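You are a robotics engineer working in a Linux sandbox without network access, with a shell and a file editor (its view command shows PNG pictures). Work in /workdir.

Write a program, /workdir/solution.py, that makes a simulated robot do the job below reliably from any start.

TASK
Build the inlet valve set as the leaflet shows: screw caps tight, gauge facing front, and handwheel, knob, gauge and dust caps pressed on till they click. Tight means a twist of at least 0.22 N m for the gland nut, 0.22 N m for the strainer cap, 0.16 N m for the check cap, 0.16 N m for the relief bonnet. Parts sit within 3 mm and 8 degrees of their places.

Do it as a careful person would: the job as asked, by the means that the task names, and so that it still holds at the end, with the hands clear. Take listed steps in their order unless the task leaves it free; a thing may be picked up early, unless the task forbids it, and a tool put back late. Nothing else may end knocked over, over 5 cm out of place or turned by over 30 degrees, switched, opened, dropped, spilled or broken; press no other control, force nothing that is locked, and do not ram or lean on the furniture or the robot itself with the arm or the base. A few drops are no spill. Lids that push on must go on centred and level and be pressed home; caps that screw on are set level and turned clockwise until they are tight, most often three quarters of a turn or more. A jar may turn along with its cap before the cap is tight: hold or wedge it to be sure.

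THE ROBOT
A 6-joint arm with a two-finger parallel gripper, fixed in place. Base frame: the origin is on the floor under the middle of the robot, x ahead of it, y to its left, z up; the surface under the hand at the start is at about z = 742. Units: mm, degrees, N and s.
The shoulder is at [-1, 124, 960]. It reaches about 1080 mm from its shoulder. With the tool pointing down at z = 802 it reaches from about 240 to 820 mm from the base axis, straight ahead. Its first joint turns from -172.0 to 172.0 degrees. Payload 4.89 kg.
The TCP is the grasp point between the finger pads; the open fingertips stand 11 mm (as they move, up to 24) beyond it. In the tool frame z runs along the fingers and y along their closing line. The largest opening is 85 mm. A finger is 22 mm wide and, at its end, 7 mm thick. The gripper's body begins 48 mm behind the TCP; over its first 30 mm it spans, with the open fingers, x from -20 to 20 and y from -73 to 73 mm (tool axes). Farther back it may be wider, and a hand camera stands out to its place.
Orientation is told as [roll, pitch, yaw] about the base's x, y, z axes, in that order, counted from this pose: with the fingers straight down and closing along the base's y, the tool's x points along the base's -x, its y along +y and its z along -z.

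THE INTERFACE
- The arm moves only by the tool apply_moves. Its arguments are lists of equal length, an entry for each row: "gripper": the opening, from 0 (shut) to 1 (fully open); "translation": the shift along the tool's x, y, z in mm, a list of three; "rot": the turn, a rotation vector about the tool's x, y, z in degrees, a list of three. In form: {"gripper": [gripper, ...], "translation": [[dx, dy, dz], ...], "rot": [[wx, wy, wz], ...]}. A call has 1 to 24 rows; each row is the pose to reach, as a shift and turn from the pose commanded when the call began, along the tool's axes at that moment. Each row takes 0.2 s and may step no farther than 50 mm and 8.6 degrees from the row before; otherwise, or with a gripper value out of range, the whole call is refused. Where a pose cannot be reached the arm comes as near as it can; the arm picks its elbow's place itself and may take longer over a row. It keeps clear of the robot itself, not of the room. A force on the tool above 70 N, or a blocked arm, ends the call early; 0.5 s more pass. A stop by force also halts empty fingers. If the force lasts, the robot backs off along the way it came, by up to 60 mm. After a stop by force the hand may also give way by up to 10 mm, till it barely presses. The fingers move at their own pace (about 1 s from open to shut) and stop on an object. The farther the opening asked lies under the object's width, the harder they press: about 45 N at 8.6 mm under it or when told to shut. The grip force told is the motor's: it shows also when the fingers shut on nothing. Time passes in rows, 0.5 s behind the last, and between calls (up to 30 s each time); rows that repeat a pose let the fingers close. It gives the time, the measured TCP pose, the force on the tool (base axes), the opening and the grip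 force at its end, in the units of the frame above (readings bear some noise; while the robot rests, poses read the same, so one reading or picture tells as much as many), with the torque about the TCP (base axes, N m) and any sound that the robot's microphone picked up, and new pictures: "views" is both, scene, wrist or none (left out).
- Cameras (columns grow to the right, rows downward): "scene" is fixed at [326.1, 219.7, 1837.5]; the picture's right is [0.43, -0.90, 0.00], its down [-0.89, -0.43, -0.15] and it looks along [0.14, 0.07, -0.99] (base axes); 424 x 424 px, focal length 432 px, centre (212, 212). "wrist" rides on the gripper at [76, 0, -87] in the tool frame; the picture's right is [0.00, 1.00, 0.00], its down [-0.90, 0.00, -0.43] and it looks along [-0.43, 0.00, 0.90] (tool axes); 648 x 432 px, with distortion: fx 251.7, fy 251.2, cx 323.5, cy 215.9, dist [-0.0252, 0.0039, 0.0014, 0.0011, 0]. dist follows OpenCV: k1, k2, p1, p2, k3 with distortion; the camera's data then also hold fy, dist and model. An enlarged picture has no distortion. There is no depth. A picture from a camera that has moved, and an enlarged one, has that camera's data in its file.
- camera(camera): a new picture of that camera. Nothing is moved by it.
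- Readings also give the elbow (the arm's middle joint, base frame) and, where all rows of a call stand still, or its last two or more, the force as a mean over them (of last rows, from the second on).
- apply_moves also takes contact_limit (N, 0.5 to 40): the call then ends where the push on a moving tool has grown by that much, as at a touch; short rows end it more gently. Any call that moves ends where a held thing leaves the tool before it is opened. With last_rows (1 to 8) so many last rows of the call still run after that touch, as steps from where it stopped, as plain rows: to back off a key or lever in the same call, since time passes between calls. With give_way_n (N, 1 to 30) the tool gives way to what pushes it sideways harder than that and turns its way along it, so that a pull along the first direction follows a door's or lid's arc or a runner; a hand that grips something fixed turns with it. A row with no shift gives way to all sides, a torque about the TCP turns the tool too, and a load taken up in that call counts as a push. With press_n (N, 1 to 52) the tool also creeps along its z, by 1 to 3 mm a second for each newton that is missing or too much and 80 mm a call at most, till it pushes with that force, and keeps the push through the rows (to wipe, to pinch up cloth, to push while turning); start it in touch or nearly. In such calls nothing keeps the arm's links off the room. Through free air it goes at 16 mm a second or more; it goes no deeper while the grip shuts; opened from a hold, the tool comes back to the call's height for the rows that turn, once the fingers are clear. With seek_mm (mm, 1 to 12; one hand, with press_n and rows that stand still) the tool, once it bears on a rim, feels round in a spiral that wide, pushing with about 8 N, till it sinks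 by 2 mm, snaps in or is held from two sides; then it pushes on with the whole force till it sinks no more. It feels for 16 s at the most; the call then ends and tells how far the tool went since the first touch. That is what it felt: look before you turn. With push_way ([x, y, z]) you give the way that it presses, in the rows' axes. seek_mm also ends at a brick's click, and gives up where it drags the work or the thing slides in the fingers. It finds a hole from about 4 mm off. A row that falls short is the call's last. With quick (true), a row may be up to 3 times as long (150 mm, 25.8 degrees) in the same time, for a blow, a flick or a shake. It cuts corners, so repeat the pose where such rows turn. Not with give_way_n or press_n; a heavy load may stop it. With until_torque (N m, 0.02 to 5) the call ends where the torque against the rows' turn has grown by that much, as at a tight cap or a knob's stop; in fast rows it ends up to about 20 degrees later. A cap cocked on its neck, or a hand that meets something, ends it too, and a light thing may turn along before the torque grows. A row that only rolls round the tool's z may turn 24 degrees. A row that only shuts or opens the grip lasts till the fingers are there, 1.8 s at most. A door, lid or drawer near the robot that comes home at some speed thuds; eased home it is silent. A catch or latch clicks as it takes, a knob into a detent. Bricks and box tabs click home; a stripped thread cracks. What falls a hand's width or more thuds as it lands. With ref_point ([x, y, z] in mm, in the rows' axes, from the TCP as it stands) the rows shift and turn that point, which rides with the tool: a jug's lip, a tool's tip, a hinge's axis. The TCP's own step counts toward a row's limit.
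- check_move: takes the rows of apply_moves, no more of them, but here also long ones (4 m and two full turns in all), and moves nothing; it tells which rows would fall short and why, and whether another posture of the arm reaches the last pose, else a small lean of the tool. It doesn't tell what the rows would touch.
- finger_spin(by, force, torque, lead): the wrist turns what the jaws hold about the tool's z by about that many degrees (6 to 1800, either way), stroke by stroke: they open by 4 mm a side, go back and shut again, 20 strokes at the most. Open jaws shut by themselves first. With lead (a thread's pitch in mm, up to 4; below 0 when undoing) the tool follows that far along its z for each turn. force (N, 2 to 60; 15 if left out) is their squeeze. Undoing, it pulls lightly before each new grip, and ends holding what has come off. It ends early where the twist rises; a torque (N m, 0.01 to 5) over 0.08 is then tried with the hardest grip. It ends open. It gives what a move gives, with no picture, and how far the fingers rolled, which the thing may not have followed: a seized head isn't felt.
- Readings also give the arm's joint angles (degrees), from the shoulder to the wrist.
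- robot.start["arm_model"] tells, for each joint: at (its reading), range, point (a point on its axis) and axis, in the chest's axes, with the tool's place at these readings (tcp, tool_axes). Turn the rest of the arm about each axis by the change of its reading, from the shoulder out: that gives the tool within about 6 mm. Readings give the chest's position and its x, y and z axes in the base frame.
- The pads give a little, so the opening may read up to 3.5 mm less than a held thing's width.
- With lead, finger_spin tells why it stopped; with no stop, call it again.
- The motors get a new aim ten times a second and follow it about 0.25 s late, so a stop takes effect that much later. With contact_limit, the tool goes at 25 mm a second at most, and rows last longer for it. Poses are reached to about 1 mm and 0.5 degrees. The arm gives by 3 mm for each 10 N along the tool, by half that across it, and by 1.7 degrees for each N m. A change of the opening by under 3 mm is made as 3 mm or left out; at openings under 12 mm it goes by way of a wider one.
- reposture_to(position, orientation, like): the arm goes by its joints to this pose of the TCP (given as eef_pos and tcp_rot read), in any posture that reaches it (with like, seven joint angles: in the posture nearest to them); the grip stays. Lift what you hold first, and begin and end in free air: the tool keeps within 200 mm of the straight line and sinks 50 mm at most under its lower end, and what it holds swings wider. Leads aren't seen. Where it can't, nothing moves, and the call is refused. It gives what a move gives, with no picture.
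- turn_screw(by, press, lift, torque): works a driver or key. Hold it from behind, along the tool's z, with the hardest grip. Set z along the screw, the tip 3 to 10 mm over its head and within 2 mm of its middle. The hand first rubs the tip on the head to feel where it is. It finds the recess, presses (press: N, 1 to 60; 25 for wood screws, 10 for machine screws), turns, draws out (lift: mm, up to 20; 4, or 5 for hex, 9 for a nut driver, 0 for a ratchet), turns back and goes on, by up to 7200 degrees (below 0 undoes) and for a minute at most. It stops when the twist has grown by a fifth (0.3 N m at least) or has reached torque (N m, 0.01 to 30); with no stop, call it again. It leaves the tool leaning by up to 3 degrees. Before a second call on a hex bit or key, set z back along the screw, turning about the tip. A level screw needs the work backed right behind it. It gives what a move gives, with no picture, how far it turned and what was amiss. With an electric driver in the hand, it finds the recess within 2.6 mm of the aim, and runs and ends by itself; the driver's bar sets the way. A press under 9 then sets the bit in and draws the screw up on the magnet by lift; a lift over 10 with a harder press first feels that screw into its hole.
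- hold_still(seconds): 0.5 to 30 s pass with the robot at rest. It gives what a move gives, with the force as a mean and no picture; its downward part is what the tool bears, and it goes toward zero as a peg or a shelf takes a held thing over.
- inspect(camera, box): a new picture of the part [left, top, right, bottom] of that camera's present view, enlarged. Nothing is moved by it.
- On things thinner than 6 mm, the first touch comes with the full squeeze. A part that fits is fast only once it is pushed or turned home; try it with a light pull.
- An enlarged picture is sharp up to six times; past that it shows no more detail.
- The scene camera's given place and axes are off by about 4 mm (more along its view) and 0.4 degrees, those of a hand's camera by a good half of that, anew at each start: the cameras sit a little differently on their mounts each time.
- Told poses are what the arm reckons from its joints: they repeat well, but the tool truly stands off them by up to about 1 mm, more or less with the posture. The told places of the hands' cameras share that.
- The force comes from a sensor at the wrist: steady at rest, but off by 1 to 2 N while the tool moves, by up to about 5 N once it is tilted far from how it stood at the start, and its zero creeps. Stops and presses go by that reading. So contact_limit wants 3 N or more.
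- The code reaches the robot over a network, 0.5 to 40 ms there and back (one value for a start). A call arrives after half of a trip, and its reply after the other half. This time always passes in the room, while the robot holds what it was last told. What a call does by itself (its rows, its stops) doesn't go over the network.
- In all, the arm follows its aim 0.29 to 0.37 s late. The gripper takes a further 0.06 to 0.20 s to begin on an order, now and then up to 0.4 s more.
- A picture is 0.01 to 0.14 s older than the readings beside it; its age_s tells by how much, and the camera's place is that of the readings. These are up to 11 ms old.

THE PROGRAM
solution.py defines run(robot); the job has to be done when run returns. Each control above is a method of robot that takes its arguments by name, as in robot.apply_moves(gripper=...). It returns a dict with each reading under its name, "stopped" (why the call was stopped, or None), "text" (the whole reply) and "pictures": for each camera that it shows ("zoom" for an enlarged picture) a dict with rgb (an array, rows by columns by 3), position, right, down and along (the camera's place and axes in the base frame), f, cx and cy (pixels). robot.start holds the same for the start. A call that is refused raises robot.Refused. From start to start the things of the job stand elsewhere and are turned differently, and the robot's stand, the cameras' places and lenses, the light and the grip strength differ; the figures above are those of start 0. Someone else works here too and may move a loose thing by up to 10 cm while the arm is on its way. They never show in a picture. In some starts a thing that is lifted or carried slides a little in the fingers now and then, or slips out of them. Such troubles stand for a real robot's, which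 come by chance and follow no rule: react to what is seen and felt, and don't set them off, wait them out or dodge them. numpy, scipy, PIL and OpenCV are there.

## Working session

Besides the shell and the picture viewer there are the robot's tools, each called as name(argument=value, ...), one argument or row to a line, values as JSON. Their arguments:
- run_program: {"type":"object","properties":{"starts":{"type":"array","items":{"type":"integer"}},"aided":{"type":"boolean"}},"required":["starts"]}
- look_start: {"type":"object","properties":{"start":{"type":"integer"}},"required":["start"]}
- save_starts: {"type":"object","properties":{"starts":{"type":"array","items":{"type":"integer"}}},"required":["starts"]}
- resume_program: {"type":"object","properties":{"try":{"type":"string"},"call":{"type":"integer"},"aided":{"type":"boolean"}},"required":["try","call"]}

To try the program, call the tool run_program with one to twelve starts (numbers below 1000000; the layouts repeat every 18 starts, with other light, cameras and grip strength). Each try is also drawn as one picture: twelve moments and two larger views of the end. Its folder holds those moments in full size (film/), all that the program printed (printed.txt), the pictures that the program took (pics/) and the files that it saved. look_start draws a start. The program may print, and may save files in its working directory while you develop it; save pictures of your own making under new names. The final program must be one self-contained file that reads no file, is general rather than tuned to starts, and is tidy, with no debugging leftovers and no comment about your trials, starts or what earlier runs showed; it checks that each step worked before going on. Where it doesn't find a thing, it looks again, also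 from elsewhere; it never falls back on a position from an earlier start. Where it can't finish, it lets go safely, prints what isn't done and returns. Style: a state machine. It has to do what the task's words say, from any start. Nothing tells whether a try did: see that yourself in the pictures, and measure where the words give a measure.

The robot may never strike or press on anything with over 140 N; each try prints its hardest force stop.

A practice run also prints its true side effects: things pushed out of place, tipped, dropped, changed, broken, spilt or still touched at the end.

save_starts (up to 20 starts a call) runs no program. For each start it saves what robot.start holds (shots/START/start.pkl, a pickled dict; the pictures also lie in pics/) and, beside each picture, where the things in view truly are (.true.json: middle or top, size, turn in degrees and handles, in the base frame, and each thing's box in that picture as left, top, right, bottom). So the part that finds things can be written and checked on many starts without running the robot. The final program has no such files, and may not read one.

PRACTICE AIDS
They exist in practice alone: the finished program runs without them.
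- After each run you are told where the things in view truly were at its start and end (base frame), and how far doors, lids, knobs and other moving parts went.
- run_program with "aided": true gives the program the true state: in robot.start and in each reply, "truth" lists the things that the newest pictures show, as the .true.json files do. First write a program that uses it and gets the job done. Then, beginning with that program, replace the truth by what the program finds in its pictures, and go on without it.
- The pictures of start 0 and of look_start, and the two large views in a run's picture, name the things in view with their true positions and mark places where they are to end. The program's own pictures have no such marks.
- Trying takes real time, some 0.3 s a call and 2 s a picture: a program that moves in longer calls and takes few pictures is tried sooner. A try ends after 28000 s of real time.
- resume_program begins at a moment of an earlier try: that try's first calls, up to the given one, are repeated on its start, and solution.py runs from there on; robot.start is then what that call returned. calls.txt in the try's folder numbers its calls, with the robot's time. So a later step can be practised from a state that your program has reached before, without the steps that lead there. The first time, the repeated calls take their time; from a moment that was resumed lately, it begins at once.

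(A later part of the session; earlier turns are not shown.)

```bash
cd /workdir && cat src/i_job.py
```

```text
# -------------------------------------------------------------------------- the state machine

State = enum.Enum("State", "FIND_BOARD CALIBRATE SURVEY NEXT_STEP LOCATE PICK SET_DOWN INSERT SCREW PRESS "
                           "VERIFY RECOVER PARK END")


class Job(Fitter):
    """Each state is the method of that name; it returns the next state, or raises a Setback."""

    MOST_SETBACKS = 10  # for each part

    def __init__(self, robot):
        super().__init__(robot)
        self.part = self.parts[0]
        self.views = self.destination = None
        self.calibrated = False
        self.surveys = self.picks = 0

    def run(self, state=State.FIND_BOARD):
        while state is not State.END:
            try:
                state = getattr(self, state.name.lower())()
            except (Setback, self.robot.Refused) as trouble:
                print(f"{self.part.name}, {state.name}: {trouble}")
                self.part.setbacks += 1
                if state is State.PARK:
                    state = State.END
                else:
                    state = State.RECOVER if self.part.setbacks <= self.MOST_SETBACKS else State.PARK
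        undone = [part.name for part in self.parts if not part.done]
        print("Not done: " + ", ".join(undone) if undone else "The valve set is built.")

    def find_board(self):
        """Finds the board roughly, from the start or from further to the sides."""
        home, views = self.arm.aim, []
        for bearing in (0, 25, -25):
            if bearing:
                self.arm.move(home.turned(turn(bearing * Z), Wrist.SHOULDER))
            views += [View(self.robot.camera(camera="scene")["pictures"]["scene"]), self.eye.glance()]
            board, score = match_board(views)
            if score > 0.7:
                self.place_body(board @ BODY_ON_BOARD)
                return State.CALIBRATE
        self.arm.move(home)
        raise Setback("the board isn't in sight")

    def calibrate(self):
        """Finds the valve body and how the camera sits on the hand, from six views and one touch."""
        arm, eye, views = self.arm, self.eye, []
        arm.opening, eye.mount = 24.0, np.zeros(6)
        stations = [(0, 0, 150, 160), (-100, 0, 75, 62), (0, -85, 75, 45), (0, 0, 65, 45), (0, 85, 75, 45), (100, 0, 75, 62)]
        for x, yaw, height, half in stations:
            self.travel(Pose(self.body([x, 0, PORT_TOP + height]), self.attitude(yaw)) @ Pose(-20 * X))
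            views.append(eye.zoom(self.body(corners((x - half, -70 if x else -45, PORT_TOP), (x + half, 30, PORT_TOP)))))
        share, body, mount = match_body(views, self.body)
        if share < 0.42:
            raise Setback("the valve body doesn't match its pictures")
        self.place_body(body)

        self.travel(Pose(body((PORT_TOP + fingertip(arm.gap) + 10) * Z), self.attitude(0)))
        if not arm.feel(-20, stride=1):
            raise Setback("the valve body isn't where it was seen")
        arm.rest(0.5)
        error = (arm.pose.p[2] - fingertip(arm.gap) - body.p[2] - PORT_TOP) * Z
        eye.mount = mount + [*(error @ arm.pose.R @ eye.on_tool.R), 0, 0, 0]
        self.place_body(body.shifted(error))
        self.withdraw()
        self.calibrated = True
        return State.SURVEY

    def survey(self):
        """Looks over the whole bench, each time from other places, and finds all the loose parts."""
        self.arm.opening = 0.0
        offset = 30 * RING[7 * self.surveys % 20] * min(self.surveys, 1)
        self.surveys += 1
        views = []
        for x, y, yaw in ((280, -35, 0), (0, -45, 0), (-280, -35, 0), (-130, 150, 85), (130, 150, -85)):
            tools = [Pose(self.board([x, y, 330] + offset + inward * unit([-x, 60 - y, 0])), self.attitude(yaw))
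                     for inward in range(0, 120, 20)]
            for tool in itertools.islice(filter(reachable, tools), 1):
                self.travel(tool)
                views.append(self.eye.panorama())
        self.cast = colour_cast(views, self.board)
        loose = [part for part in self.parts if not part.done]
        for part, pose in Finder(views, self.terrain_without(*loose), self.cast).sort_out(loose).items():
            part.pose = pose
        self.terrain = self.terrain_without()
        if self.part.pose is None:
            raise Setback("the part is nowhere in sight")
        return State.LOCATE

    def next_step(self):
        """Goes on to the leaflet's next part."""
        self.part.done, self.picks = True, 0
        if self.part is self.parts[-1]:
            return State.PARK
        self.part = self.parts[self.parts.index(self.part) + 1]
        return State.LOCATE if self.part.pose else State.SURVEY

    def locate(self):
        """Takes a close look at the part where it was last seen."""
        part, terrain = self.part, self.terrain_without(self.part)
        middle = part.pose(part.shape.middle)
        box = middle + (part.shape.bound + 22) * BALL
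        self.views = self.look_round(middle, middle[2] + 135, box, part.setbacks)
        spot = np.array([*middle[:2], terrain.height(middle)])
        found = Finder(self.views, terrain, self.cast).candidates(part, [spot], [part.pose])
        if not found or found[0][0] < 1.35:
            part.misses.append(middle)
            raise Setback("the part isn't where it was last seen")
        self.place_part(part, right_way_up(part, found[0][1]))
        return State.PICK

    def pick(self):
        """Plans a hold, makes sure that the part is still there, takes it and lifts it."""
        part, arm, terrain = self.part, self.arm, self.terrain_without(self.part)
        self.picks += 1
        plans = list(itertools.islice(Planner(terrain).plans(part, self.seat(part)), 1 + part.setbacks // 2))
        if not plans or self.picks > 4 * (1 + part.setbacks):
            raise Setback("no hold brings the part any further")
        hold, tool, arm.opening, self.destination = plans[-1]
        self.travel(self.over(tool, 12))
        view = self.eye.close_up(part.shape, part.pose, 12)
        seen, _ = fit(part.shape, [view], part.pose, [1, 1, 0.3, 0, 0, 0], covers=[(terrain, Pose())])
        if length(seen.p - part.pose.p) > 3 or Finder([view], terrain, self.cast).mark(part, seen, view) < 1.0:
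            raise Setback("the part has moved")
        tool = tool.shifted(seen.p - part.pose.p)
        arm.settle(self.over(tool, 5))
        self.take(part, hold, tool)
        if arm.feel(10, limit=12, stride=4):
            self.open_fingers()
            raise Setback("the part is stuck")
        self.check_grip()
        return State.INSERT if length(self.destination.p - self.seat(part).p) < 1 else State.SET_DOWN

    def set_down(self):
        """Stands or lays the part on the board, to take it anew."""
        arm, destination = self.arm, self.destination
        self.travel(self.over(destination @ self.held.inverse(), 14))
        self.measure_load()
        pose = arm.pose @ self.held
        tool = Pose(destination.p, swing(pose.axis, destination.axis) @ pose.R) @ self.held.inverse()
        arm.move(self.over(tool, 6), stride=20)
        arm.feel(-12, stride=1.5)
        self.open_fingers()
        self.withdraw()
        return State.LOCATE

    def insert(self):
        """Brings the part over its place, lines it up by sight and lowers it by feel."""
        part, arm = self.part, self.arm
        tool = self.over(self.destination @ self.held.inverse(), 14)
        self.carry_to_body(self.over(tool.shifted(-part.shape.radius * tool.R[:, 0] * [1, 1, 0]), 14))
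        self.measure_load()
        pose = arm.pose @ self.held
        tool = Pose(self.measure_target(), swing(pose.axis, Z) @ pose.R) @ self.held.inverse()
        tool = tool.shifted(max(self.terrain.lift(tool(hand_skin(round(arm.gap + 3)))), 0) * Z)
        arm.settle(self.over(tool, 12), self.over(tool, 3, 0))
        arm.clicked = part.fastened = False
        self.lower(tool.p[2], part.allowance)
        if part.torque or part.clicks:
            return State.SCREW if part.torque else State.PRESS
        self.open_fingers()
        self.withdraw()
        return State.VERIFY

    def screw(self):
        """Starts the cap's thread under a light push, then turns it till it is tight."""
        part, arm = self.part, self.arm
        hold = hold_from_above(part)
        if not self.load:
            tool = Pose(part.pose.p + hold.tool.p, self.attitude(0))
            arm.opening = hold.width + 12
            self.travel(self.over(tool, 8))
            self.take(part, hold, tool)
        foot = arm.pose(self.held.p)
        angles = np.linspace(0, min(90, 165 - spin_of(arm.aim)), 13)[1:]
        arm.follow([arm.aim.turned(turn(-angle * Z), foot) for angle in angles], press_n=8, until_torque=0.3)
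        self.open_fingers()
        arm.settle(Pose(part.pose.p + hold.tool.p, swing(arm.pose.axis, -Z) @ arm.pose.R))
        part.fastened = any(arm.screw(1080, part.torque + 0.09) for _ in range(3))
        arm.grip(hold.width + 12)
        self.withdraw()
        if not part.fastened:
            raise Setback("the cap doesn't get tight")
        return State.VERIFY

    def press(self):
        """Pushes the part home as it is held and, if that isn't enough, with shut fingers on its top."""
        part, arm = self.part, self.arm
        if self.load:
            self.push(32, (arm.pose @ self.held).p[2] - self.seat(part).p[2] + 2.5)
            arm.move(arm.pose)
            self.open_fingers()
            self.withdraw()
        if not arm.clicked:
            arm.grip(0)
            self.travel(Pose(part.pose.p + (part.shape.height + fingertip(0) + 10) * Z, arm.aim.R))
            arm.feel(-16, limit=5, stride=1.5)
            self.push(52, 8)
            self.withdraw()
        part.fastened = arm.clicked
        if not part.fastened:
            raise Setback("the part didn't click")
        return State.VERIFY

    def verify(self):
        """Looks whether the part sits in its place, and decides what it still needs."""
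        part, shape, seat = self.part, self.part.shape, self.seat(self.part)
        terrain = self.terrain_without(part)
        perch = max(terrain.lift(seat(shape.bulk)), 0)
        top = seat((perch + shape.height) * Z)
        box = np.vstack([seat.p - 10 * Z + 32 * RING, top + 4 * Z + 32 * RING])
        self.views = self.look_round(top, max(top[2] + 45, seat.p[2] + 100), box, part.setbacks)
        stack = self.measure_stack(part, self.views, [(shape, seat)])
        seat = Pose([*stack[0][1].p[:2], seat.p[2]], seat.R)
        pose = Finder(self.views, terrain, self.cast, stack).on_site(part, seat, perch)
        self.place_part(part, pose)
        if pose is None:
            return State.SURVEY
        aside, high = length((pose.p - seat.p)[:2]), pose.p[2] - seat.p[2]
        askew = angle_between(pose.axis, Z) if shape.round else length(rotvec(pose.R @ seat.R.T))
        if aside < 1.8 and askew < 6:
            if (part.torque or part.clicks) and not part.fastened and high < part.allowance:
                return State.SCREW if part.torque else State.PRESS
            if high < 2:
                return State.NEXT_STEP
        return State.PICK

    def recover(self):
        """Gets the hand clear, and goes back to the state that can tell how things stand."""
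        arm, part = self.arm, self.part
        arm.rest(2)
        arm.aim = arm.pose
        if not self.calibrated:
            arm.move(Pose([*arm.aim.p[:2], self.robot.start["eef_pos"][2]], arm.aim.R))
            return State.FIND_BOARD
        last_seen = arm.pose @ self.held if self.load else part.pose
        at_site = last_seen is None or length((last_seen.p - self.seat(part).p)[:2]) < 35
        if not self.holding():
            self.load = None
        elif not at_site:
            arm.feel(-200)
            self.open_fingers()
        elif arm.feel(self.over(arm.aim, 5).p[2] - arm.aim.p[2] + 1, limit=20):
            self.open_fingers()
        else:
            return State.INSERT
        self.withdraw()
        return State.VERIFY if at_site else State.SURVEY

    def park(self):
        """Puts down what is still held, and takes the hand clear of the work."""
        if self.holding():
            spot = Planner(self.terrain).free_spots(self.load.shape, self.arm.pose.p)[0][1]
            self.travel(self.over(self.arm.pose.shifted(spot - self.arm.pose(self.held.p)), 10))
            self.arm.feel(-25)
            self.open_fingers()
        self.load = None
        if self.calibrated:
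            self.travel(Pose(self.board([0, 60, 300]), self.attitude(0)))
        return State.END


def run(robot):
    Job(robot).run()
```

```bash
cd /workdir && cat src/f_arm.py src/g_plan.py
```

```text
# --------------------------------------------------------------------------------- the robot


class Setback(Exception):
    """Something didn't go as planned; the job recovers and tries again."""


class Wrist:
    """How the arm's wrist stands for a place of the TCP and a direction of the fingers."""

    SHOULDER = np.array([60.0, 0, 960])

    def __init__(self, place, direction):
        self.direction = direction
        centre = place - 242 * direction
        self.radius = length((centre - self.SHOULDER)[:2])
        side = turn((heading(centre - self.SHOULDER) - np.degrees(np.arcsin(min(134 / self.radius, 1)))) * Z) @ Y
        self.inward = unit(np.cross(side, direction))
        self.housings = centre + np.array([0 * Z, 100 * self.inward, 100 * self.inward - 134 * side])
        self.stretch = length(self.housings[2] - self.SHOULDER)

    def spin(self, axes):
        """The last joint's angle for these axes of the tool."""
        return np.degrees(np.arctan2(-axes[:, 1] @ self.inward, axes[:, 0] @ self.inward))

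    def axes(self, spin):
        return np.column_stack([self.inward, np.cross(self.direction, self.inward), self.direction]) @ turn(spin * Z)


def spin_of(tool):
    return Wrist(tool.p, tool.axis).spin(tool.R)


def reachable(tool):
    wrist = Wrist(tool.p, tool.axis)
    return wrist.radius > 265 and wrist.stretch < 790 and abs(wrist.spin(tool.R)) < 168


def between(start, goal, shares):
    """Tool poses on the straight way between two, turning the way that the last joint allows."""
    first, last = spin_of(start), spin_of(goal)
    lean = rotvec(swing(start.axis, goal.axis))
    places = [start.p + share * (goal.p - start.p) for share in shares]
    return [Pose(place, Wrist(place, turn(share * lean) @ start.axis).axes(first + share * (last - first)))
            for place, share in zip(places, shares)]


def paced(poses, stride):
    """Rows along a chain of tool poses that start and end gently, and rise or sink at half the pace."""
    efforts = [max(length((goal.p - start.p) * [1, 1, 2]) / stride, 1e-6,
                   (abs(spin_of(goal) - spin_of(start)) + abs(heading(goal.p) - heading(start.p))
                    + angle_between(start.axis, goal.axis)) / 7.5) for start, goal in zip(poses, poses[1:])]
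    marks = np.concatenate([[0], np.cumsum(efforts)])
    speeds = np.convolve(np.ones(int(marks[-1]) + 1), np.ones(3))
    places = np.interp(np.cumsum(speeds)[:-1] / speeds.sum() * marks[-1], marks, np.arange(len(poses)))
    return [between(poses[int(place)], poses[int(place) + 1], [place % 1])[0] for place in places] + [poses[-1]] * 2


class Arm:
    """Moves the tool to poses in the base frame and keeps the newest readings."""

    WIDEST = 85.0
    GIVE = 0.45  # mm for each N of a downward push

    def __init__(self, robot):
        self.robot = robot
        self.clicked = False
        self.read(robot.start)
        self.aim = self.pose
        self.opening = min(self.gap, self.WIDEST)

    def read(self, reply):
        self.pose = tool_pose(reply)
        self.gap = reply["finger_gap"]
        self.force = np.array(reply["ft_force"])
        self.clicked |= any(sound in str(reply.get("heard")) for sound in ("snap", "click"))
        return reply

    def rest(self, seconds):
        self.read(self.robot.hold_still(seconds=seconds))

    def follow(self, poses, **options):
        """Runs rows of poses; tells why they were stopped, if they were."""
        for first in range(0, len(poses), 24):
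            batch = poses[first:first + 24]
            steps, unloaded = [self.aim.inverse() @ pose for pose in batch], self.force
            stopped = self.read(self.robot.apply_moves(
                gripper=[float(self.opening / self.WIDEST)] * len(steps), translation=[step.p.tolist() for step in steps],
                rot=[rotvec(step.R).tolist() for step in steps], **options))["stopped"]
            self.aim = self.pose if stopped else batch[-1]
            if "press_n" in options:
                self.aim = self.pose.shifted(self.GIVE * (unloaded - self.force) * Z)
            if stopped and "left the tool" in stopped:
                raise Setback("the part slipped out of the fingers")
            if stopped:
                return stopped
            if length(self.pose.p - self.aim.p) > 8 + 0.7 * length(self.force):
                self.aim = self.pose
                raise Setback("a pose is out of reach")
        return None

    def move(self, *goals, stride=40):
        """Goes through the goals in free air and comes to rest."""
        stopped = self.follow(paced([self.aim, *goals], stride))
        if stopped:
            raise Setback(f"a move was {stopped}")
        # Rows are relative, so the aim as reckoned here has to be kept from drifting off the true one.
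        self.aim = between(self.aim, self.pose, [0.5])[0]

    def settle(self, *goals):
        """Goes through goals near by, and takes out what the joints' friction leaves it short sideways."""
        self.move(*goals, stride=15)
        for _ in range(3):
            error = (goals[-1].p - self.pose.p) * [1, 1, 0]
            if length(error) > 0.65:
                self.follow([self.aim.shifted(error)] * 2)

    def feel(self, rise, limit=4.0, stride=2.5):
        """Goes straight up or down until the force has changed by the limit; tells whether it has."""
        start = self.aim
        heights = np.linspace(0, rise, int(abs(rise) / stride) + 2)[1:]
        for leg in np.array_split(heights, len(heights) // 22 + 1):
            stopped = self.follow([start.shifted(height * Z) for height in [*leg, leg[-1], leg[-1]]], contact_limit=limit)
            if stopped:
                if "row's line" in stopped:
                    self.aim = start.shifted((self.pose.p - start.p) * Z)
                return True
        return False

    def grip(self, opening):
        self.opening = float(np.clip(opening, 0, self.WIDEST))
        self.follow([self.aim] * 3)

    def seek(self, force):
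        """Feels round for the way in while pushing down."""
        self.follow([self.aim] * 6, press_n=force, seek_mm=4, push_way=(-Z @ self.aim.R).tolist())

    def screw(self, angle, torque):
        """Turns what is between the jaws stroke by stroke; tells whether the twist has reached the torque."""
        reply = self.read(self.robot.finger_spin(by=angle, force=25, torque=torque, lead=float(np.sign(angle)) * 1.7))
        self.aim, self.opening = self.pose, min(self.gap, self.WIDEST)
        return "rose to the torque" in str(reply["stopped"])


class Eye:
    """The wrist camera."""

    def __init__(self, arm):
        self.arm = arm
        self.mount = np.zeros(6)
        self.wide = View(arm.robot.start["pictures"]["wrist"])
        self.on_tool = arm.pose.inverse() @ self.wide.told

    def view(self, picture):
        return View(picture, self.mount, self.arm.pose, self.arm.gap)

    def glance(self):
        return self.view(self.arm.robot.camera(camera="wrist")["pictures"]["wrist"])

    def enlarged(self, box):
        return self.arm.robot.inspect(camera="wrist", box=[int(side) for side in box])["pictures"]["zoom"]

    def panorama(self):
        """All that shows ahead of the fingers, pieced together from enlarged pictures."""
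        tiles = [self.enlarged((left, top, left + 232, top + 155)) for top in (0, 140) for left in (0, 208, 416)]
        whole = dict(tiles[0], cx=tiles[0]["cx"] - 12, cy=tiles[0]["cy"] - 22)
        total = np.zeros((780, 1750, 4), np.float32)
        for tile in tiles:
            weight = np.outer(*(np.bartlett(count) ** 3 for count in tile["rgb"].shape[:2]))[..., None]
            scale = whole["f"] / tile["f"]
            shift = [whole[centre] - 0.5 - scale * (tile[centre] - 0.5) for centre in ("cx", "cy")]
            total += cv2.warpAffine(np.float32(np.dstack([tile["rgb"] * weight, weight])),
                                    np.column_stack([scale * np.eye(2), shift]), total.shape[1::-1])
        return self.view(dict(whole, rgb=np.uint8(total[..., :3] / np.maximum(total[..., 3:], 1e-20) + 0.5)))

    def zoom(self, points):
        """An enlarged view that holds the points."""
        pixels = self.wide.project(points, self.arm.pose @ self.on_tool.nudged(self.mount))
        low, high = np.clip([pixels.min(0), pixels.max(0)], 0, self.wide.size)
        half = np.maximum((high - low) / 2, 34)
        centre = np.clip((low + high) / 2, half, self.wide.size - half)
        return self.view(self.enlarged(np.round([*(centre - half), *(centre + half)])))

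    def close_up(self, shape, pose, margin):
        return self.zoom((pose(shape.skin[::3])[:, None] + margin * np.vstack([np.eye(3), -np.eye(3)])).reshape(-1, 3))


# ---------------------------------------------------------------------------- planning grasps

GREATEST_LEAN = 68
BALL = unit(np.array([point for point in itertools.product(range(-3, 4), repeat=3) if max(map(abs, point)) == 3]))


def box_skin(low, high, spacing):
    sides = [np.linspace(a, b, int(np.ceil((b - a) / spacing)) + 1) for a, b in zip(low, high)]
    points = np.array(list(itertools.product(*sides)))
    return points[((points == low) | (points == high)).any(1)]


@functools.cache
def hand_skin(gap):
    """Points all over the gripper and its camera, in the tool's axes."""
    return np.vstack([*(box_skin(*box, 3.5 if k < 4 else 8) for k, box in enumerate(finger_boxes(gap))),
                      box_skin((-20, -40, -78), (20, 40, -48), 8),
                      *(43 * RING + z * Z for z in range(-190, -70, 19)),
                      [76, 0, -87] + 33 * BALL])


def arm_skin(tool, *gaps):
    """Points all over the hand, at each of these openings, and over the wrist."""
    housings = Wrist(tool.p, tool.axis).housings[:, None] + 72 * BALL[::3]
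    return np.vstack([*(tool(hand_skin(round(gap))) for gap in gaps), *housings])


def lean(tool):
    return angle_between(tool.axis, -Z)


@dataclass
class Hold:
    """A way to hold a part."""

    tool: Pose  # in the part's frame
    width: float
    merit: float = 0.0
    from_above: bool = False

    def lets_stand(self):
        return lean(self.tool) < GREATEST_LEAN and self.tool(hand_skin(round(self.width)))[:, 2].min() > 0.5


def hold_from_above(part):
    width = max(width for _, high, width, closing in part.shape.waists() if high > part.tip and closing[1])
    return Hold(Pose((part.tip + fingertip(width)) * Z, DOWN), width, from_above=True)


@functools.cache
def slanting_holds(shape):
    """Holds from all directions that get enough of the part between the pads."""
    holds = []
    for low, high, width, closing in shape.waists():
        line = np.arange(low + 0.5, high)[:, None] * Z
        tip, fingers = fingertip(width), hand_skin(round(width + 2))
        heights = np.linspace(low + 2, high - 2, int((high - low) / 4) + 1)
        for slant, height, (aside, depth) in itertools.product(range(-180, 180, 5), heights,
                                                               ((0, 12), (0, 4), (-6, 3), (6, 3), (-8, 5), (8, 5))):
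            axes = turn(slant * closing) @ swing(Y, closing) @ DOWN
            tool = Pose(height * Z - axes @ [aside, 0, tip - depth], axes)
            between_pads = line[within(tool.local(line), (-10.5, -1, tip - 36), (10.5, 1, tip - 0.5))]
            if len(between_pads) >= min(7, len(line)) and not any(s.encloses(tool(fingers)).any() for s in shape.solids):
                lever = abs(between_pads[:, 2].mean() - 0.45 * shape.height)
                holds.append(Hold(tool, width, 1.5 * min(len(between_pads), 16) - 0.3 * lever))
    return holds


class Planner:
    """Chooses tool poses that the arm reaches and that keep it clear of a terrain."""

    WORTH_OF_CLEARANCE = {0: 0, 2: 25, 4: 36, 7: 42, 12: 45}

    def __init__(self, terrain):
        self.terrain = terrain
        self.board = terrain.board

    def ranked(self, options):
        """Yields, the best first, the results of feasible options (merit, tool pose, openings, result)."""
        waiting = []
        for merit, tool, gaps, result in best_first(options):
            while waiting and waiting[0][0] >= merit + self.WORTH_OF_CLEARANCE[12]:
                yield waiting.pop(0)[1]
            clearance = self.terrain.clearance(arm_skin(tool, *gaps)) if reachable(tool) else -1
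            if clearance >= 0:
                waiting = best_first([*waiting, (merit + self.WORTH_OF_CLEARANCE[clearance], result)])
        yield from (result for _, result in waiting)

    def comfort(self, tool):
        """Favours the camera on the robot's side and an arm that is neither folded nor stretched."""
        strain = max(abs(Wrist(tool.p, tool.axis).stretch - 560) - 150, 0)
        return -4 * tool.R[:, 0] @ self.board.R[:, 1] - 0.1 * strain - 0.2 * max(abs(spin_of(tool)) - 130, 0)

    def frames(self, part):
        """The part's pose, turned about its axis in all ways that look the same."""
        if not part.shape.round:
            return [part.pose]
        axis = part.pose.axis
        level = self.board.R[:, 1] if abs(axis[2]) > 0.9999 else unit(np.cross(axis, Z))
        across = unit(np.cross(level, axis))
        axes = np.column_stack([across, np.cross(axis, across), axis])
        frames = [Pose(part.pose.p, axes @ turn(angle * Z)) for angle in range(0, 180, 15)]
        return [frame for frame in frames if abs(frame.R[2, 1]) < 0.4]

    def grasps(self, part, holds, second_lean):
        """Yields hold, tool pose and opening for taking the part; second_lean tells how a hold leans later on."""
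        options, frames = [], self.frames(part)
        for hold in holds:
            for frame in frames:
                first_lean = np.degrees(np.arccos(np.clip(-frame.R[2] @ hold.tool.axis, -1, 1)))
                for half_turn in (0, 180) if first_lean < GREATEST_LEAN else ():
                    turned = replace(hold, tool=hold.tool @ Pose(R=turn(half_turn * Z)))
                    tool = frame @ turned.tool
                    merit = hold.merit - max(first_lean, second_lean(hold)) - 30 * abs(tool.R[2, 1]) + self.comfort(tool)
                    options += [(merit + 2 * spare, tool, (hold.width, hold.width + spare), (turned, tool, hold.width + spare))
                                for spare in (14, 7)]
        return self.ranked(options)

    def placing(self, hold, poses):
        """The best of some (merit, pose) for letting go of a held part."""
        options = []
        for merit, pose in poses:
            tool = pose @ hold.tool
            if lean(tool) < GREATEST_LEAN:
                options.append((merit + self.comfort(tool), tool, (hold.width, hold.width + 12), pose))
        return next(self.ranked(options), None)

    def free_spots(self, shape, near):
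        """Level spots on the board with room round them, and how much each is worth."""
        spots = self.board(grid((-300, -30, 0), (300, 60, 0), 15).reshape(-1, 3))
        room = sum(self.terrain.height(spots, int(shape.radius) + extra) < spots[:, 2] + 0.5 for extra in (8, 18, 30))
        worth = 15 * room - 0.04 * length(spots - near)
        chosen = []
        for merit, spot in best_first(zip(worth[room > 0], spots[room > 0])):
            if all(length(spot - other) > 40 for _, other in chosen):
                chosen.append((merit, spot))
        return chosen[:12]

    def standing_place(self, part, hold):
        return self.placing(hold, [(merit, Pose(spot, self.board.R @ turn(yaw * Z)))
                                   for merit, spot in self.free_spots(part.shape, part.pose.p) for yaw in range(0, 360, 15)])

    def lying_place(self, part, hold):
        """A pose on its side from which a leaning hand can take the part by its top."""
        shape, poses = part.shape, []
        tilt = max(shape.sides()) * np.sign(np.cross(Z, hold.tool.axis) @ hold.tool.R[:, 1] + 1e-9)
        for (merit, spot), yaw in itertools.product(self.free_spots(shape, part.pose.p), range(0, 360, 20)):
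            pose = shape.resting(turn(yaw * Z) @ turn(tilt * hold.tool.R[:, 1]), spot)
            axes = turn((heading(pose.axis) + 180) * Z) @ turn(-52 * Y) @ turn(180 * Z) @ DOWN
            later = Pose(spot + 26 * Z + 25 * pose.axis * [1, 1, 0], axes)
            if (self.terrain.lift(pose(shape.skin), 7) < 0.5 and reachable(later)
                    and self.terrain.clearance(arm_skin(later, hold.width + 14)) >= 4):
                poses.append((merit + self.comfort(later), pose))
        return self.placing(hold, poses)

    def seated(self, part, hold, seat):
        """The part's pose in its seat, turned as suits the hand best."""
        yaws = range(0, 360, 15) if part.shape.round else [0]
        raised = self.placing(hold, [(0, seat.shifted(12 * Z) @ Pose(R=turn(yaw * Z))) for yaw in yaws])
        return raised and raised.shifted(-12 * Z)

    def plans(self, part, seat):
        """Yields ways to bring a part on, the most direct first: hold, tool pose, opening and the pose to take it to."""
        def slanting(upright):
            return [hold for hold in slanting_holds(part.shape) if (lean(hold.tool) < GREATEST_LEAN) == upright]

        def complete(grasps, destination):
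            for hold, tool, opening in itertools.islice(grasps, 12):
                pose = destination(hold)
                if pose:
                    yield hold, tool, opening, pose

        def into_seat(hold):
            return self.seated(part, hold, seat)

        if part.pose.axis[2] > 0.7:
            yield from complete(self.grasps(part, [hold_from_above(part)], lambda hold: 0), into_seat)
        righting = (grasp for grasp in self.grasps(part, slanting(True), lambda hold: lean(hold.tool)) if grasp[0].lets_stand())
        yield from complete(righting, functools.partial(self.standing_place, part) if part.stands else into_seat)
        yield from complete(self.grasps(part, slanting(False), lambda hold: abs(lean(hold.tool) - max(part.shape.sides()))),
                            functools.partial(self.lying_place, part))
```

```bash
cd /workdir && cat src/e_find.py
```

```text
# ----------------------------------------------------------------------------- finding things

# The board's frame has x to the right along the board, y away from the robot and z = 0 on its top.
BOARD = np.array([[-380.0, -70], [380, 260]])
BOARD_THICKNESS = 12.0
BENCH_HEIGHT = 750.0
WORK_AREA = np.array([[-490.0, -228], [560, 262]])
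WALL = -545.0
BODY_ON_BOARD = Pose([0, 155, 0])
BODY_PLATE = (-164, 93, 164, 193, 5)  # blocks are given as left, front, right, back, height
BODY_BLOCKS = [(-150, 137, 150, 173, 41), (-108, 109, -90, 140, 32), (90, 109, 108, 140, 32)]
BLOCKS = [
    (*BOARD.ravel(), 0), BODY_PLATE, *BODY_BLOCKS,
    *((x, y, x + 29, y + 8, 8) for x in (-172, 143) for y in (84, 194)),  # the stops at the plate's corners
    *((x, y, x + 8, y + 29, 8) for x in (-173, 165) for y in (84, 173)),
    *((-340, 268 + y, 340, 520, 1.9 * y + 10) for y in range(0, 140, 10)),  # the leaning leaflet
    (440, 0, 720, 520, 90),  # the laundry
]
HOLDERS = [  # x, y, radius, height
    (-100, 0, 12.5, 9), (100, 0, 12.5, 9), (205, 150, 7.5, 9), (345, 150, 15, 16),
    (-205, 150, 4, 10), (205, 75, 4, 10), (-275, 75, 9.5, 8), (205, 0, 15.5, 4),
]


def block(sides):
    return corners((*sides[:2], 0), sides[2:])


def disc(radius):
    return np.uint8(length(grid((-radius, -radius), (radius, radius), 1)) < radius + 0.5)


def grid(low, high, step):
    return np.stack(np.meshgrid(*(np.arange(a, b + 1e-6, step) for a, b in zip(low, high)), indexing="ij"), -1)


def within(points, low, high):
    return ((points >= low) & (points <= high)).all(-1)


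class Terrain:
    """The heights of everything on the bench, in 1 mm cells of the board's frame."""

    LOW, HIGH = np.array([-700, -420]), np.array([720, 520])

    def __init__(self, board, things):
        self.board = board
        self.heights = np.full(self.HIGH - self.LOW, -BOARD_THICKNESS, np.float32)
        for sides in BLOCKS:
            self.stamp(block(sides))
        for x, y, radius, height in HOLDERS:
            self.stamp(Solid([(radius, 0), (radius, height)], Pose([x, y, 0])).hulls()[0])
        for shape, pose in things:
            for hull in shape.hulls:
                self.stamp(board.local(pose(hull)))
        self.grown = {0: self.heights}

    def stamp(self, points):
        cells = np.int32(np.round(np.clip(points[:, :2], self.LOW, self.HIGH - 1) - self.LOW))
        low, high = cells.min(0), cells.max(0) + 1
        patch = self.heights[low[0]:high[0], low[1]:high[1]]
        raised = cv2.fillConvexPoly(patch.copy(), cv2.convexHull((cells - low)[:, ::-1]), float(points[:, 2].max()))
        np.maximum(patch, raised, out=patch)

    def height(self, points, margin=0):
        """The z of the highest thing within the margin of each point."""
        if margin not in self.grown:
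            self.grown[margin] = cv2.dilate(self.heights, disc(margin))
        cells = np.int32(np.round(np.clip(self.board.local(points)[..., :2], self.LOW, self.HIGH - 1) - self.LOW))
        return self.grown[margin][cells[..., 0], cells[..., 1]] + self.board.p[2]

    def lift(self, points, margin=0):
        """How far the points have to rise to be above all that is within the margin of them."""
        return (self.height(points, margin) - points[:, 2]).max()

    def from_wall(self, points):
        return self.board.local(points)[:, 0].min() - WALL

    def clearance(self, points):
        """How far the points are clear of things at their sides; below 0 if they run into something."""
        clear = -1
        for margin in (0, 2, 4, 7, 12):
            if self.lift(points, margin) > 0 or self.from_wall(points) < margin:
                break
            clear = margin
        return clear

    def hides(self, points, eye):
        rays = points[:, None] + np.arange(20, 170, 5)[:, None] * unit(eye - points)[:, None]
        return (self.height(rays) > rays[..., 2]).any(1)


def match_board(views, step=5.0):
    """The pose of the wooden rectangle that best matches the views, and how well it does (up to 1)."""
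    cells = grid((-500, -1200, BENCH_HEIGHT), (1400, 1200, BENCH_HEIGHT), step)[:, :, 0]
    wood = np.zeros(cells.shape[:2], np.float32)
    for view in views:
        redness, seen = sample(view.tones(1.0), view.project(cells))[..., 1], view.sees(cells)
        middling, high = np.percentile(view.tones(1.0)[..., 1], (40, 96))
        wood = np.maximum(wood, np.float32(seen * np.clip(3 * (redness - middling) / (high - middling) - 0.7, 0, 1)))
    half = (BOARD[1] - BOARD[0]) / 2
    patch = grid((-460, -460, 0), (460, 460, 0), step)[:, :, 0]

    def match(yaw):
        axes = turn(yaw * Z)
        outside = (np.abs(patch @ axes)[..., :2] - half).max(-1)
        template = np.float32(np.clip(-outside / step, -1, 1) * (outside < 40))
        scores = cv2.filter2D(wood, -1, template, borderType=cv2.BORDER_CONSTANT) / (outside < 0).sum()
        middle = cells[np.unravel_index(scores.argmax(), scores.shape)]
        if axes[:, 1] @ middle < 0:
            axes = turn(180 * Z) @ axes
        return scores.max(), yaw, Pose(middle - axes[:, :2] @ BOARD.mean(0), axes)

    rough = max(map(match, np.arange(0, 180, 6.0)))[1]
    score, _, pose = max(map(match, rough + np.arange(-4, 4.1, 0.5)))
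    return pose, score


def match_body(views, rough):
    """The share of the body's edges found, with the body's pose and the camera's offset on its mount."""
    def attempt(offset):
        for view in views:
            view.pose = view.told
        body, _ = fit(BODY, views, rough @ Pose(offset), [10, 10, 0, 0, 0, 1.5], (9, 6, 4, 3))
        change, share = align(BODY, views, lambda change: body.nudged(change[:6]),
                              [5, 5, 5, 0, 0, 1, 3, 3, 3, 0.3, 0.3, 0.3], (3, 3, 2, 2, 1.5, 1.2, 0.8, 0.4, 0.2),
                              camera=lambda change, view: view.told.nudged(change[6:]))
        return share, body.nudged(change[:6]), change[6:]

    found = []
    for side in (0 * X, -Y, Y, -X, X):
        found = best_first(found + [attempt(8 * side + height * Z) for height in (-7, 0, 7)])
        if found[0][0] > 0.47:
            break
    return found[0]


def colour_cast(views, board):
    """How the hue of the board's wood differs from the usual one."""
    points = board(grid((-370, -60, 0), (370, 80, 0), 10).reshape(1, -1, 3))
    tones = np.vstack([sample(view.tones(0.8), view.project(points))[view.sees(points)] for view in views])
    return np.median(tones, 0)[1:] - USUAL_WOOD


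def right_way_up(part, pose):
    """The same pose with the axis upward, if the part is alike at both ends."""
    if part.reversible and pose.axis[2] < 0:
        return pose @ Pose(part.shape.height * Z, DOWN)
    return pose


@functools.cache
def likeness_table(part_hues):
    """How much each hue (see View.hues) speaks for a part, before the bench, the body's plate and the body."""
    hues = grid((-2.56, -2.56), (2.54, 2.54), 0.02).reshape(-1, 2)

    def distance(hue):
        span = np.subtract(hue[1], hue[0])
        return length(hues - hue[0] - np.clip((hues - hue[0]) @ span / (span @ span), 0, 1)[:, None] * span)

    own = np.min([distance(hue) for hue in part_hues], 0)
    bench = np.minimum(distance(WOOD), distance(TABLE)).clip(0, 0.15 + 0.08 * length(part_hues).max())
    other = np.minimum(bench, [bench, distance(PLATE), distance(BRASS)])
    return np.float32(np.clip(0.45 + 1.5 * (other - own) / (other + own + 0.02), 0, 1))


def best_first(scored):
    return sorted(scored, key=lambda entry: -entry[0])


def silhouette(outlines, size):
    mask = np.zeros((size, size), np.uint8)
    for outline in outlines:
        cv2.fillConvexPoly(mask, cv2.convexHull(np.int32(16 * outline)), 1, shift=4)
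    return mask


class Patch:
    """The square of a view round a point, resampled at some pixels for each mm."""

    def __init__(self, view, point, half, density):
        self.view, self.density = view, density
        self.size = 2 * int(half * density) + 1
        self.step = view.scale(point) / density
        self.origin = view.project(point) - self.size // 2 * self.step

    def cut(self, image):
        return sample(image, self.origin + self.step * np.indices((self.size, self.size)).T)

    def project(self, points):
        return (self.view.project(points) - self.origin) / self.step

    def masks(self, shape, pose):
        """Where the shape shows, and the band round that."""
        inside = silhouette(self.project(pose(shape.hulls)), self.size)
        if shape.bore.any():
            top, foot = (silhouette([self.project(pose(shape.bore + z * Z))], self.size) for z in (shape.height, 0))
            inside -= inside & top & foot
        return inside > 0, cv2.dilate(inside, disc(int(3.4 * self.density))) > inside


class Finder:
    """Finds parts in a set of views by their colour, their silhouette and their edges."""

    def __init__(self, views, terrain, cast, covers=None):
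        self.views, self.terrain, self.cast = views, terrain, cast
        self.covers = covers or [(terrain, Pose())]
        self.colours = {view: np.int32(self.backdrop(view)) * 256 ** 2 + view.hues(cast) for view in views}
        self.hues = self.maps = None

    def backdrop(self, view):
        """For each pixel of a view, what is there if no part is: the bench (0), the plate (1) or the body (2)."""
        board, labels = self.terrain.board, np.zeros(view.rgb.shape[:2], np.uint8)
        brass = [*BODY_ON_BOARD(BODY.hulls), *map(block, BODY_BLOCKS)]
        for label, hull in [(1, block(BODY_PLATE))] + [(2, hull) for hull in brass]:
            if view.pose.local(board(hull))[:, 2].min() > 10:
                cv2.fillConvexPoly(labels, cv2.convexHull(np.int32(view.project(board(hull)))), label)
        return labels

    def likeness(self, view, part):
        """For each pixel of a view: how much its hue speaks for the part."""
        if part.hues != self.hues:
            self.hues = part.hues
            self.maps = {view: likeness_table(part.hues).take(colours) for view, colours in self.colours.items()}
        return self.maps[view]

    def witnesses(self, point):
        """The nearest views that show a point."""
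        around = point + 9 * np.vstack([np.eye(3), -np.eye(3)[:2]])
        views = [view for view in self.views
                 if view.sees(around, 15).all() and self.terrain.hides(around, view.pose.p).mean() < 0.5]
        return sorted(views, key=lambda view: length(view.pose.p - point))[:3]

    def spots(self, part):
        """The spots on the bench over which the part's colour shows."""
        board = self.terrain.board
        ground = board(grid((*WORK_AREA[0], 0), (*WORK_AREA[1], 0), 4)[:, :, 0])
        ground[..., 2] = self.terrain.height(ground)
        peak = np.zeros(ground.shape[:2])
        for height in (4, 0.7 * part.shape.height):
            points = ground + height * Z
            seen = np.array([view.sees(points) for view in self.views])
            alike = [sample(self.likeness(view, part), view.project(points)) for view in self.views]
            alike = (seen * alike).sum(0) / np.maximum(seen.sum(0), 1.5)
            peak = np.maximum(peak, ndimage.gaussian_filter(alike, 1.4) - ndimage.gaussian_filter(alike, 7))
        peak *= ground[..., 2] < board.p[2] + 45
        best = (peak == ndimage.maximum_filter(peak, 7)) & (peak > 0.12)
        return ground[best][np.argsort(-peak[best])][:36]

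    def guesses(self, part, spot):
        """Scored poses near a spot in which the part's silhouette covers its colour best."""
        shape = part.shape
        shifts = grid((-24, -24, -16), (24, 24, 12), 2)[:, :, ::2].reshape(-1, 3)
        centre = spot + shape.middle / 2
        frames = []
        for view in self.witnesses(centre):
            small, large = (Patch(view, centre, 1.3 * shape.bound + extra, 0.6) for extra in (6, 42))
            frames.append((small, large.cut(self.likeness(view, part)),
                           large.project(centre + shifts)[None] - small.size // 2))
        found = []
        for tilt in [0, *shape.sides()] + [180] * (not part.reversible):
            yaws = [0] if shape.round and tilt % 180 == 0 else range(0, 180 if part.reversible else 360, 15)
            best = []
            for yaw in yaws:
                pose = shape.resting(self.terrain.board.R @ turn(yaw * Z) @ turn(tilt * X), spot)
                scores = -0.004 * np.abs(shifts[:, 2])
                for small, alike, offsets in frames:
                    inside, band = small.masks(shape, pose)
                    template = np.float32(inside / max(inside.sum(), 1) - band / max(band.sum(), 1))
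                    scores = scores + sample(cv2.matchTemplate(alike, template, cv2.TM_CCORR), offsets)[0] / len(frames)
                best.append((scores.max(), pose.shifted(shifts[scores.argmax()])))
            scores = np.array([score for score, _ in best])
            found += [best[k] for k in np.flatnonzero(scores == ndimage.maximum_filter(scores, 7, mode="wrap"))]
        return best_first(found)[:4]

    def refine(self, part, guess, views):
        """Lays a guess on the edges, at rest as guessed or else leaning on something, and rates it."""
        level, _ = fit(part.shape, views, guess, [3, 3, 3, 0, 0, 8], (2, 1, 0.5, 0.25), covers=self.covers)
        leaning, _ = fit(part.shape, views, guess, [3, 3, 3, 8, 8, 8], (2, 1.3, 0.8, 0.5, 0.25), covers=self.covers)
        doubt = 0.02 if abs(guess.axis[2]) < 0.9 else 0.1 + 0.2 * (angle_between(leaning.axis, level.axis) < 8)
        return best_first([(self.rate(part, level, views), level), (self.rate(part, leaning, views) - doubt, leaning)])[0]

    def rate(self, part, pose, views):
        return np.mean([self.mark(part, pose, view) for view in views])

    def mark(self, part, pose, view):
        """How well the part in this pose explains a view: about 2 if it is there, and about 1 or less if not."""
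        shape = part.shape
        trace = Trace(view, shape, pose, 1.0, self.covers)
        if len(trace.points) <= 5:
            return 0.0
        share = trace.match(np.zeros(len(trace.points)), 0.3)[1].mean()

        patch = Patch(view, pose(shape.middle), 1.2 * shape.bound + 6, 2.0)
        inside, band = patch.masks(shape, pose)
        alike, tones = patch.cut(self.likeness(view, part)), patch.cut(view.tones(view.blur(pose.p)))
        contrast = alike[inside].mean() - alike[band].mean()

        slope = np.hypot(*map(length, np.gradient(tones, axis=(0, 1))))
        edges = slope ** 4 / (slope ** 4 + 0.08 ** 4) * cv2.dilate(np.uint8(inside), disc(3))
        drawn = np.zeros(inside.shape, np.uint8)
        drawn[tuple(np.int32(np.clip(patch.project(pose(trace.points)) + 0.5, 0, patch.size - 1)).T[::-1])] = 1
        explained = (edges * cv2.dilate(drawn, disc(2))).sum() / (edges.sum() + 1)

        shades = tones[..., 0] - (tones[band, :2].sum(1).mean() - self.cast[0] - USUAL_WOOD[0])
        amiss = abs(shades[inside].mean() - np.clip(shades[inside].mean(), *part.shade))
        if not shape.round:
            dial = pose @ shape.solids[-1].pose
            facing = np.sign(dial.local(view.pose.p)[2])
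            whiteness = np.median(sample(shades, patch.project(dial(12 * RING + 11 * facing * Z))[None]))
            amiss -= facing * np.clip(whiteness - 0.1, -0.2, 0.2)
        return share + contrast + 0.5 * explained - amiss

    def candidates(self, part, spots, expected=()):
        """Rated poses of the part, from the expected ones and from guesses near the spots; the best come first."""
        guesses = []
        for score, pose in best_first(guess for spot in spots for guess in self.guesses(part, spot)):
            if score > 0.25 and not any(length(pose.p - old.p) + 20 * np.abs(pose.R - old.R).max() < 6 for old in guesses):
                guesses.append(pose)
        found = []
        for guess in [*expected, *guesses[:12]]:
            views = self.witnesses(guess(part.shape.middle))
            if views:
                found.append(self.refine(part, guess, views))
        return best_first(found)

    def sort_out(self, parts):
        """A pose for each of the parts, or None; the surest sightings claim their spots first."""
        sightings = []
        for part in parts:
            for rating, pose in self.candidates(part, self.spots(part)):
                middle = pose(part.shape.middle)
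                if rating > 0.9 and within(self.terrain.board.local(middle)[:2], *WORK_AREA):
                    doubt = 0.25 * sum(length(middle - miss) < 15 for miss in part.misses)
                    detour = 1e-5 * length(middle - self.terrain.board(BODY_ON_BOARD(SITES[part.site])))
                    sightings.append((rating - doubt - detour, part, pose))
        poses = dict.fromkeys(parts)
        for _, part, pose in best_first(sightings):
            if not poses[part] and not any(place and overlap(part.shape, pose, other.shape, place)
                                           for other, place in poses.items()):
                poses[part] = right_way_up(part, pose)
        return poses

    def on_site(self, part, seat, perch):
        """The part's pose if it shows in its seat, or up to the height of the perch over that; else None."""
        shape, found = part.shape, []
        pose, _ = fit(shape, self.views, seat, [0.7, 0.7, 0.7, 1, 1, 3], (1, 0.5, 0.25), covers=self.covers)
        found.append((self.presence(part, pose) + 0.1, pose))
        for height in np.linspace(0, perch, int(perch / 5) + 2):
            pose, _ = fit(shape, self.views, seat.shifted(height * Z), [3, 3, 3, 8, 8, 8], (3, 2, 1, 0.5, 0.25),
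                          covers=self.covers)
            found.append((self.presence(part, pose), pose))
        rating, pose = best_first(found)[0]
        return pose if rating > 0.8 else None

    def presence(self, part, pose):
        """Like a rating, for a part that may be mostly covered: the share of its edges and of its colour that show."""
        shape, marks = part.shape, []
        for view in self.views:
            trace = Trace(view, shape, pose, 1.0, self.covers)
            points = pose(shape.surface)
            shows = view.sees(points)
            for cover, place in [(shape, pose), *self.covers]:
                shows &= ~cover.hides(place.local(points), place.local(view.pose.p))
            if len(trace.points) > 5 and shows.any():
                marks.append(trace.match(np.zeros(len(trace.points)), 0.3)[1].mean()
                             + sample(self.likeness(view, part), view.project(points[shows])[None]).mean())
        return sum(marks) / len(self.views)
```

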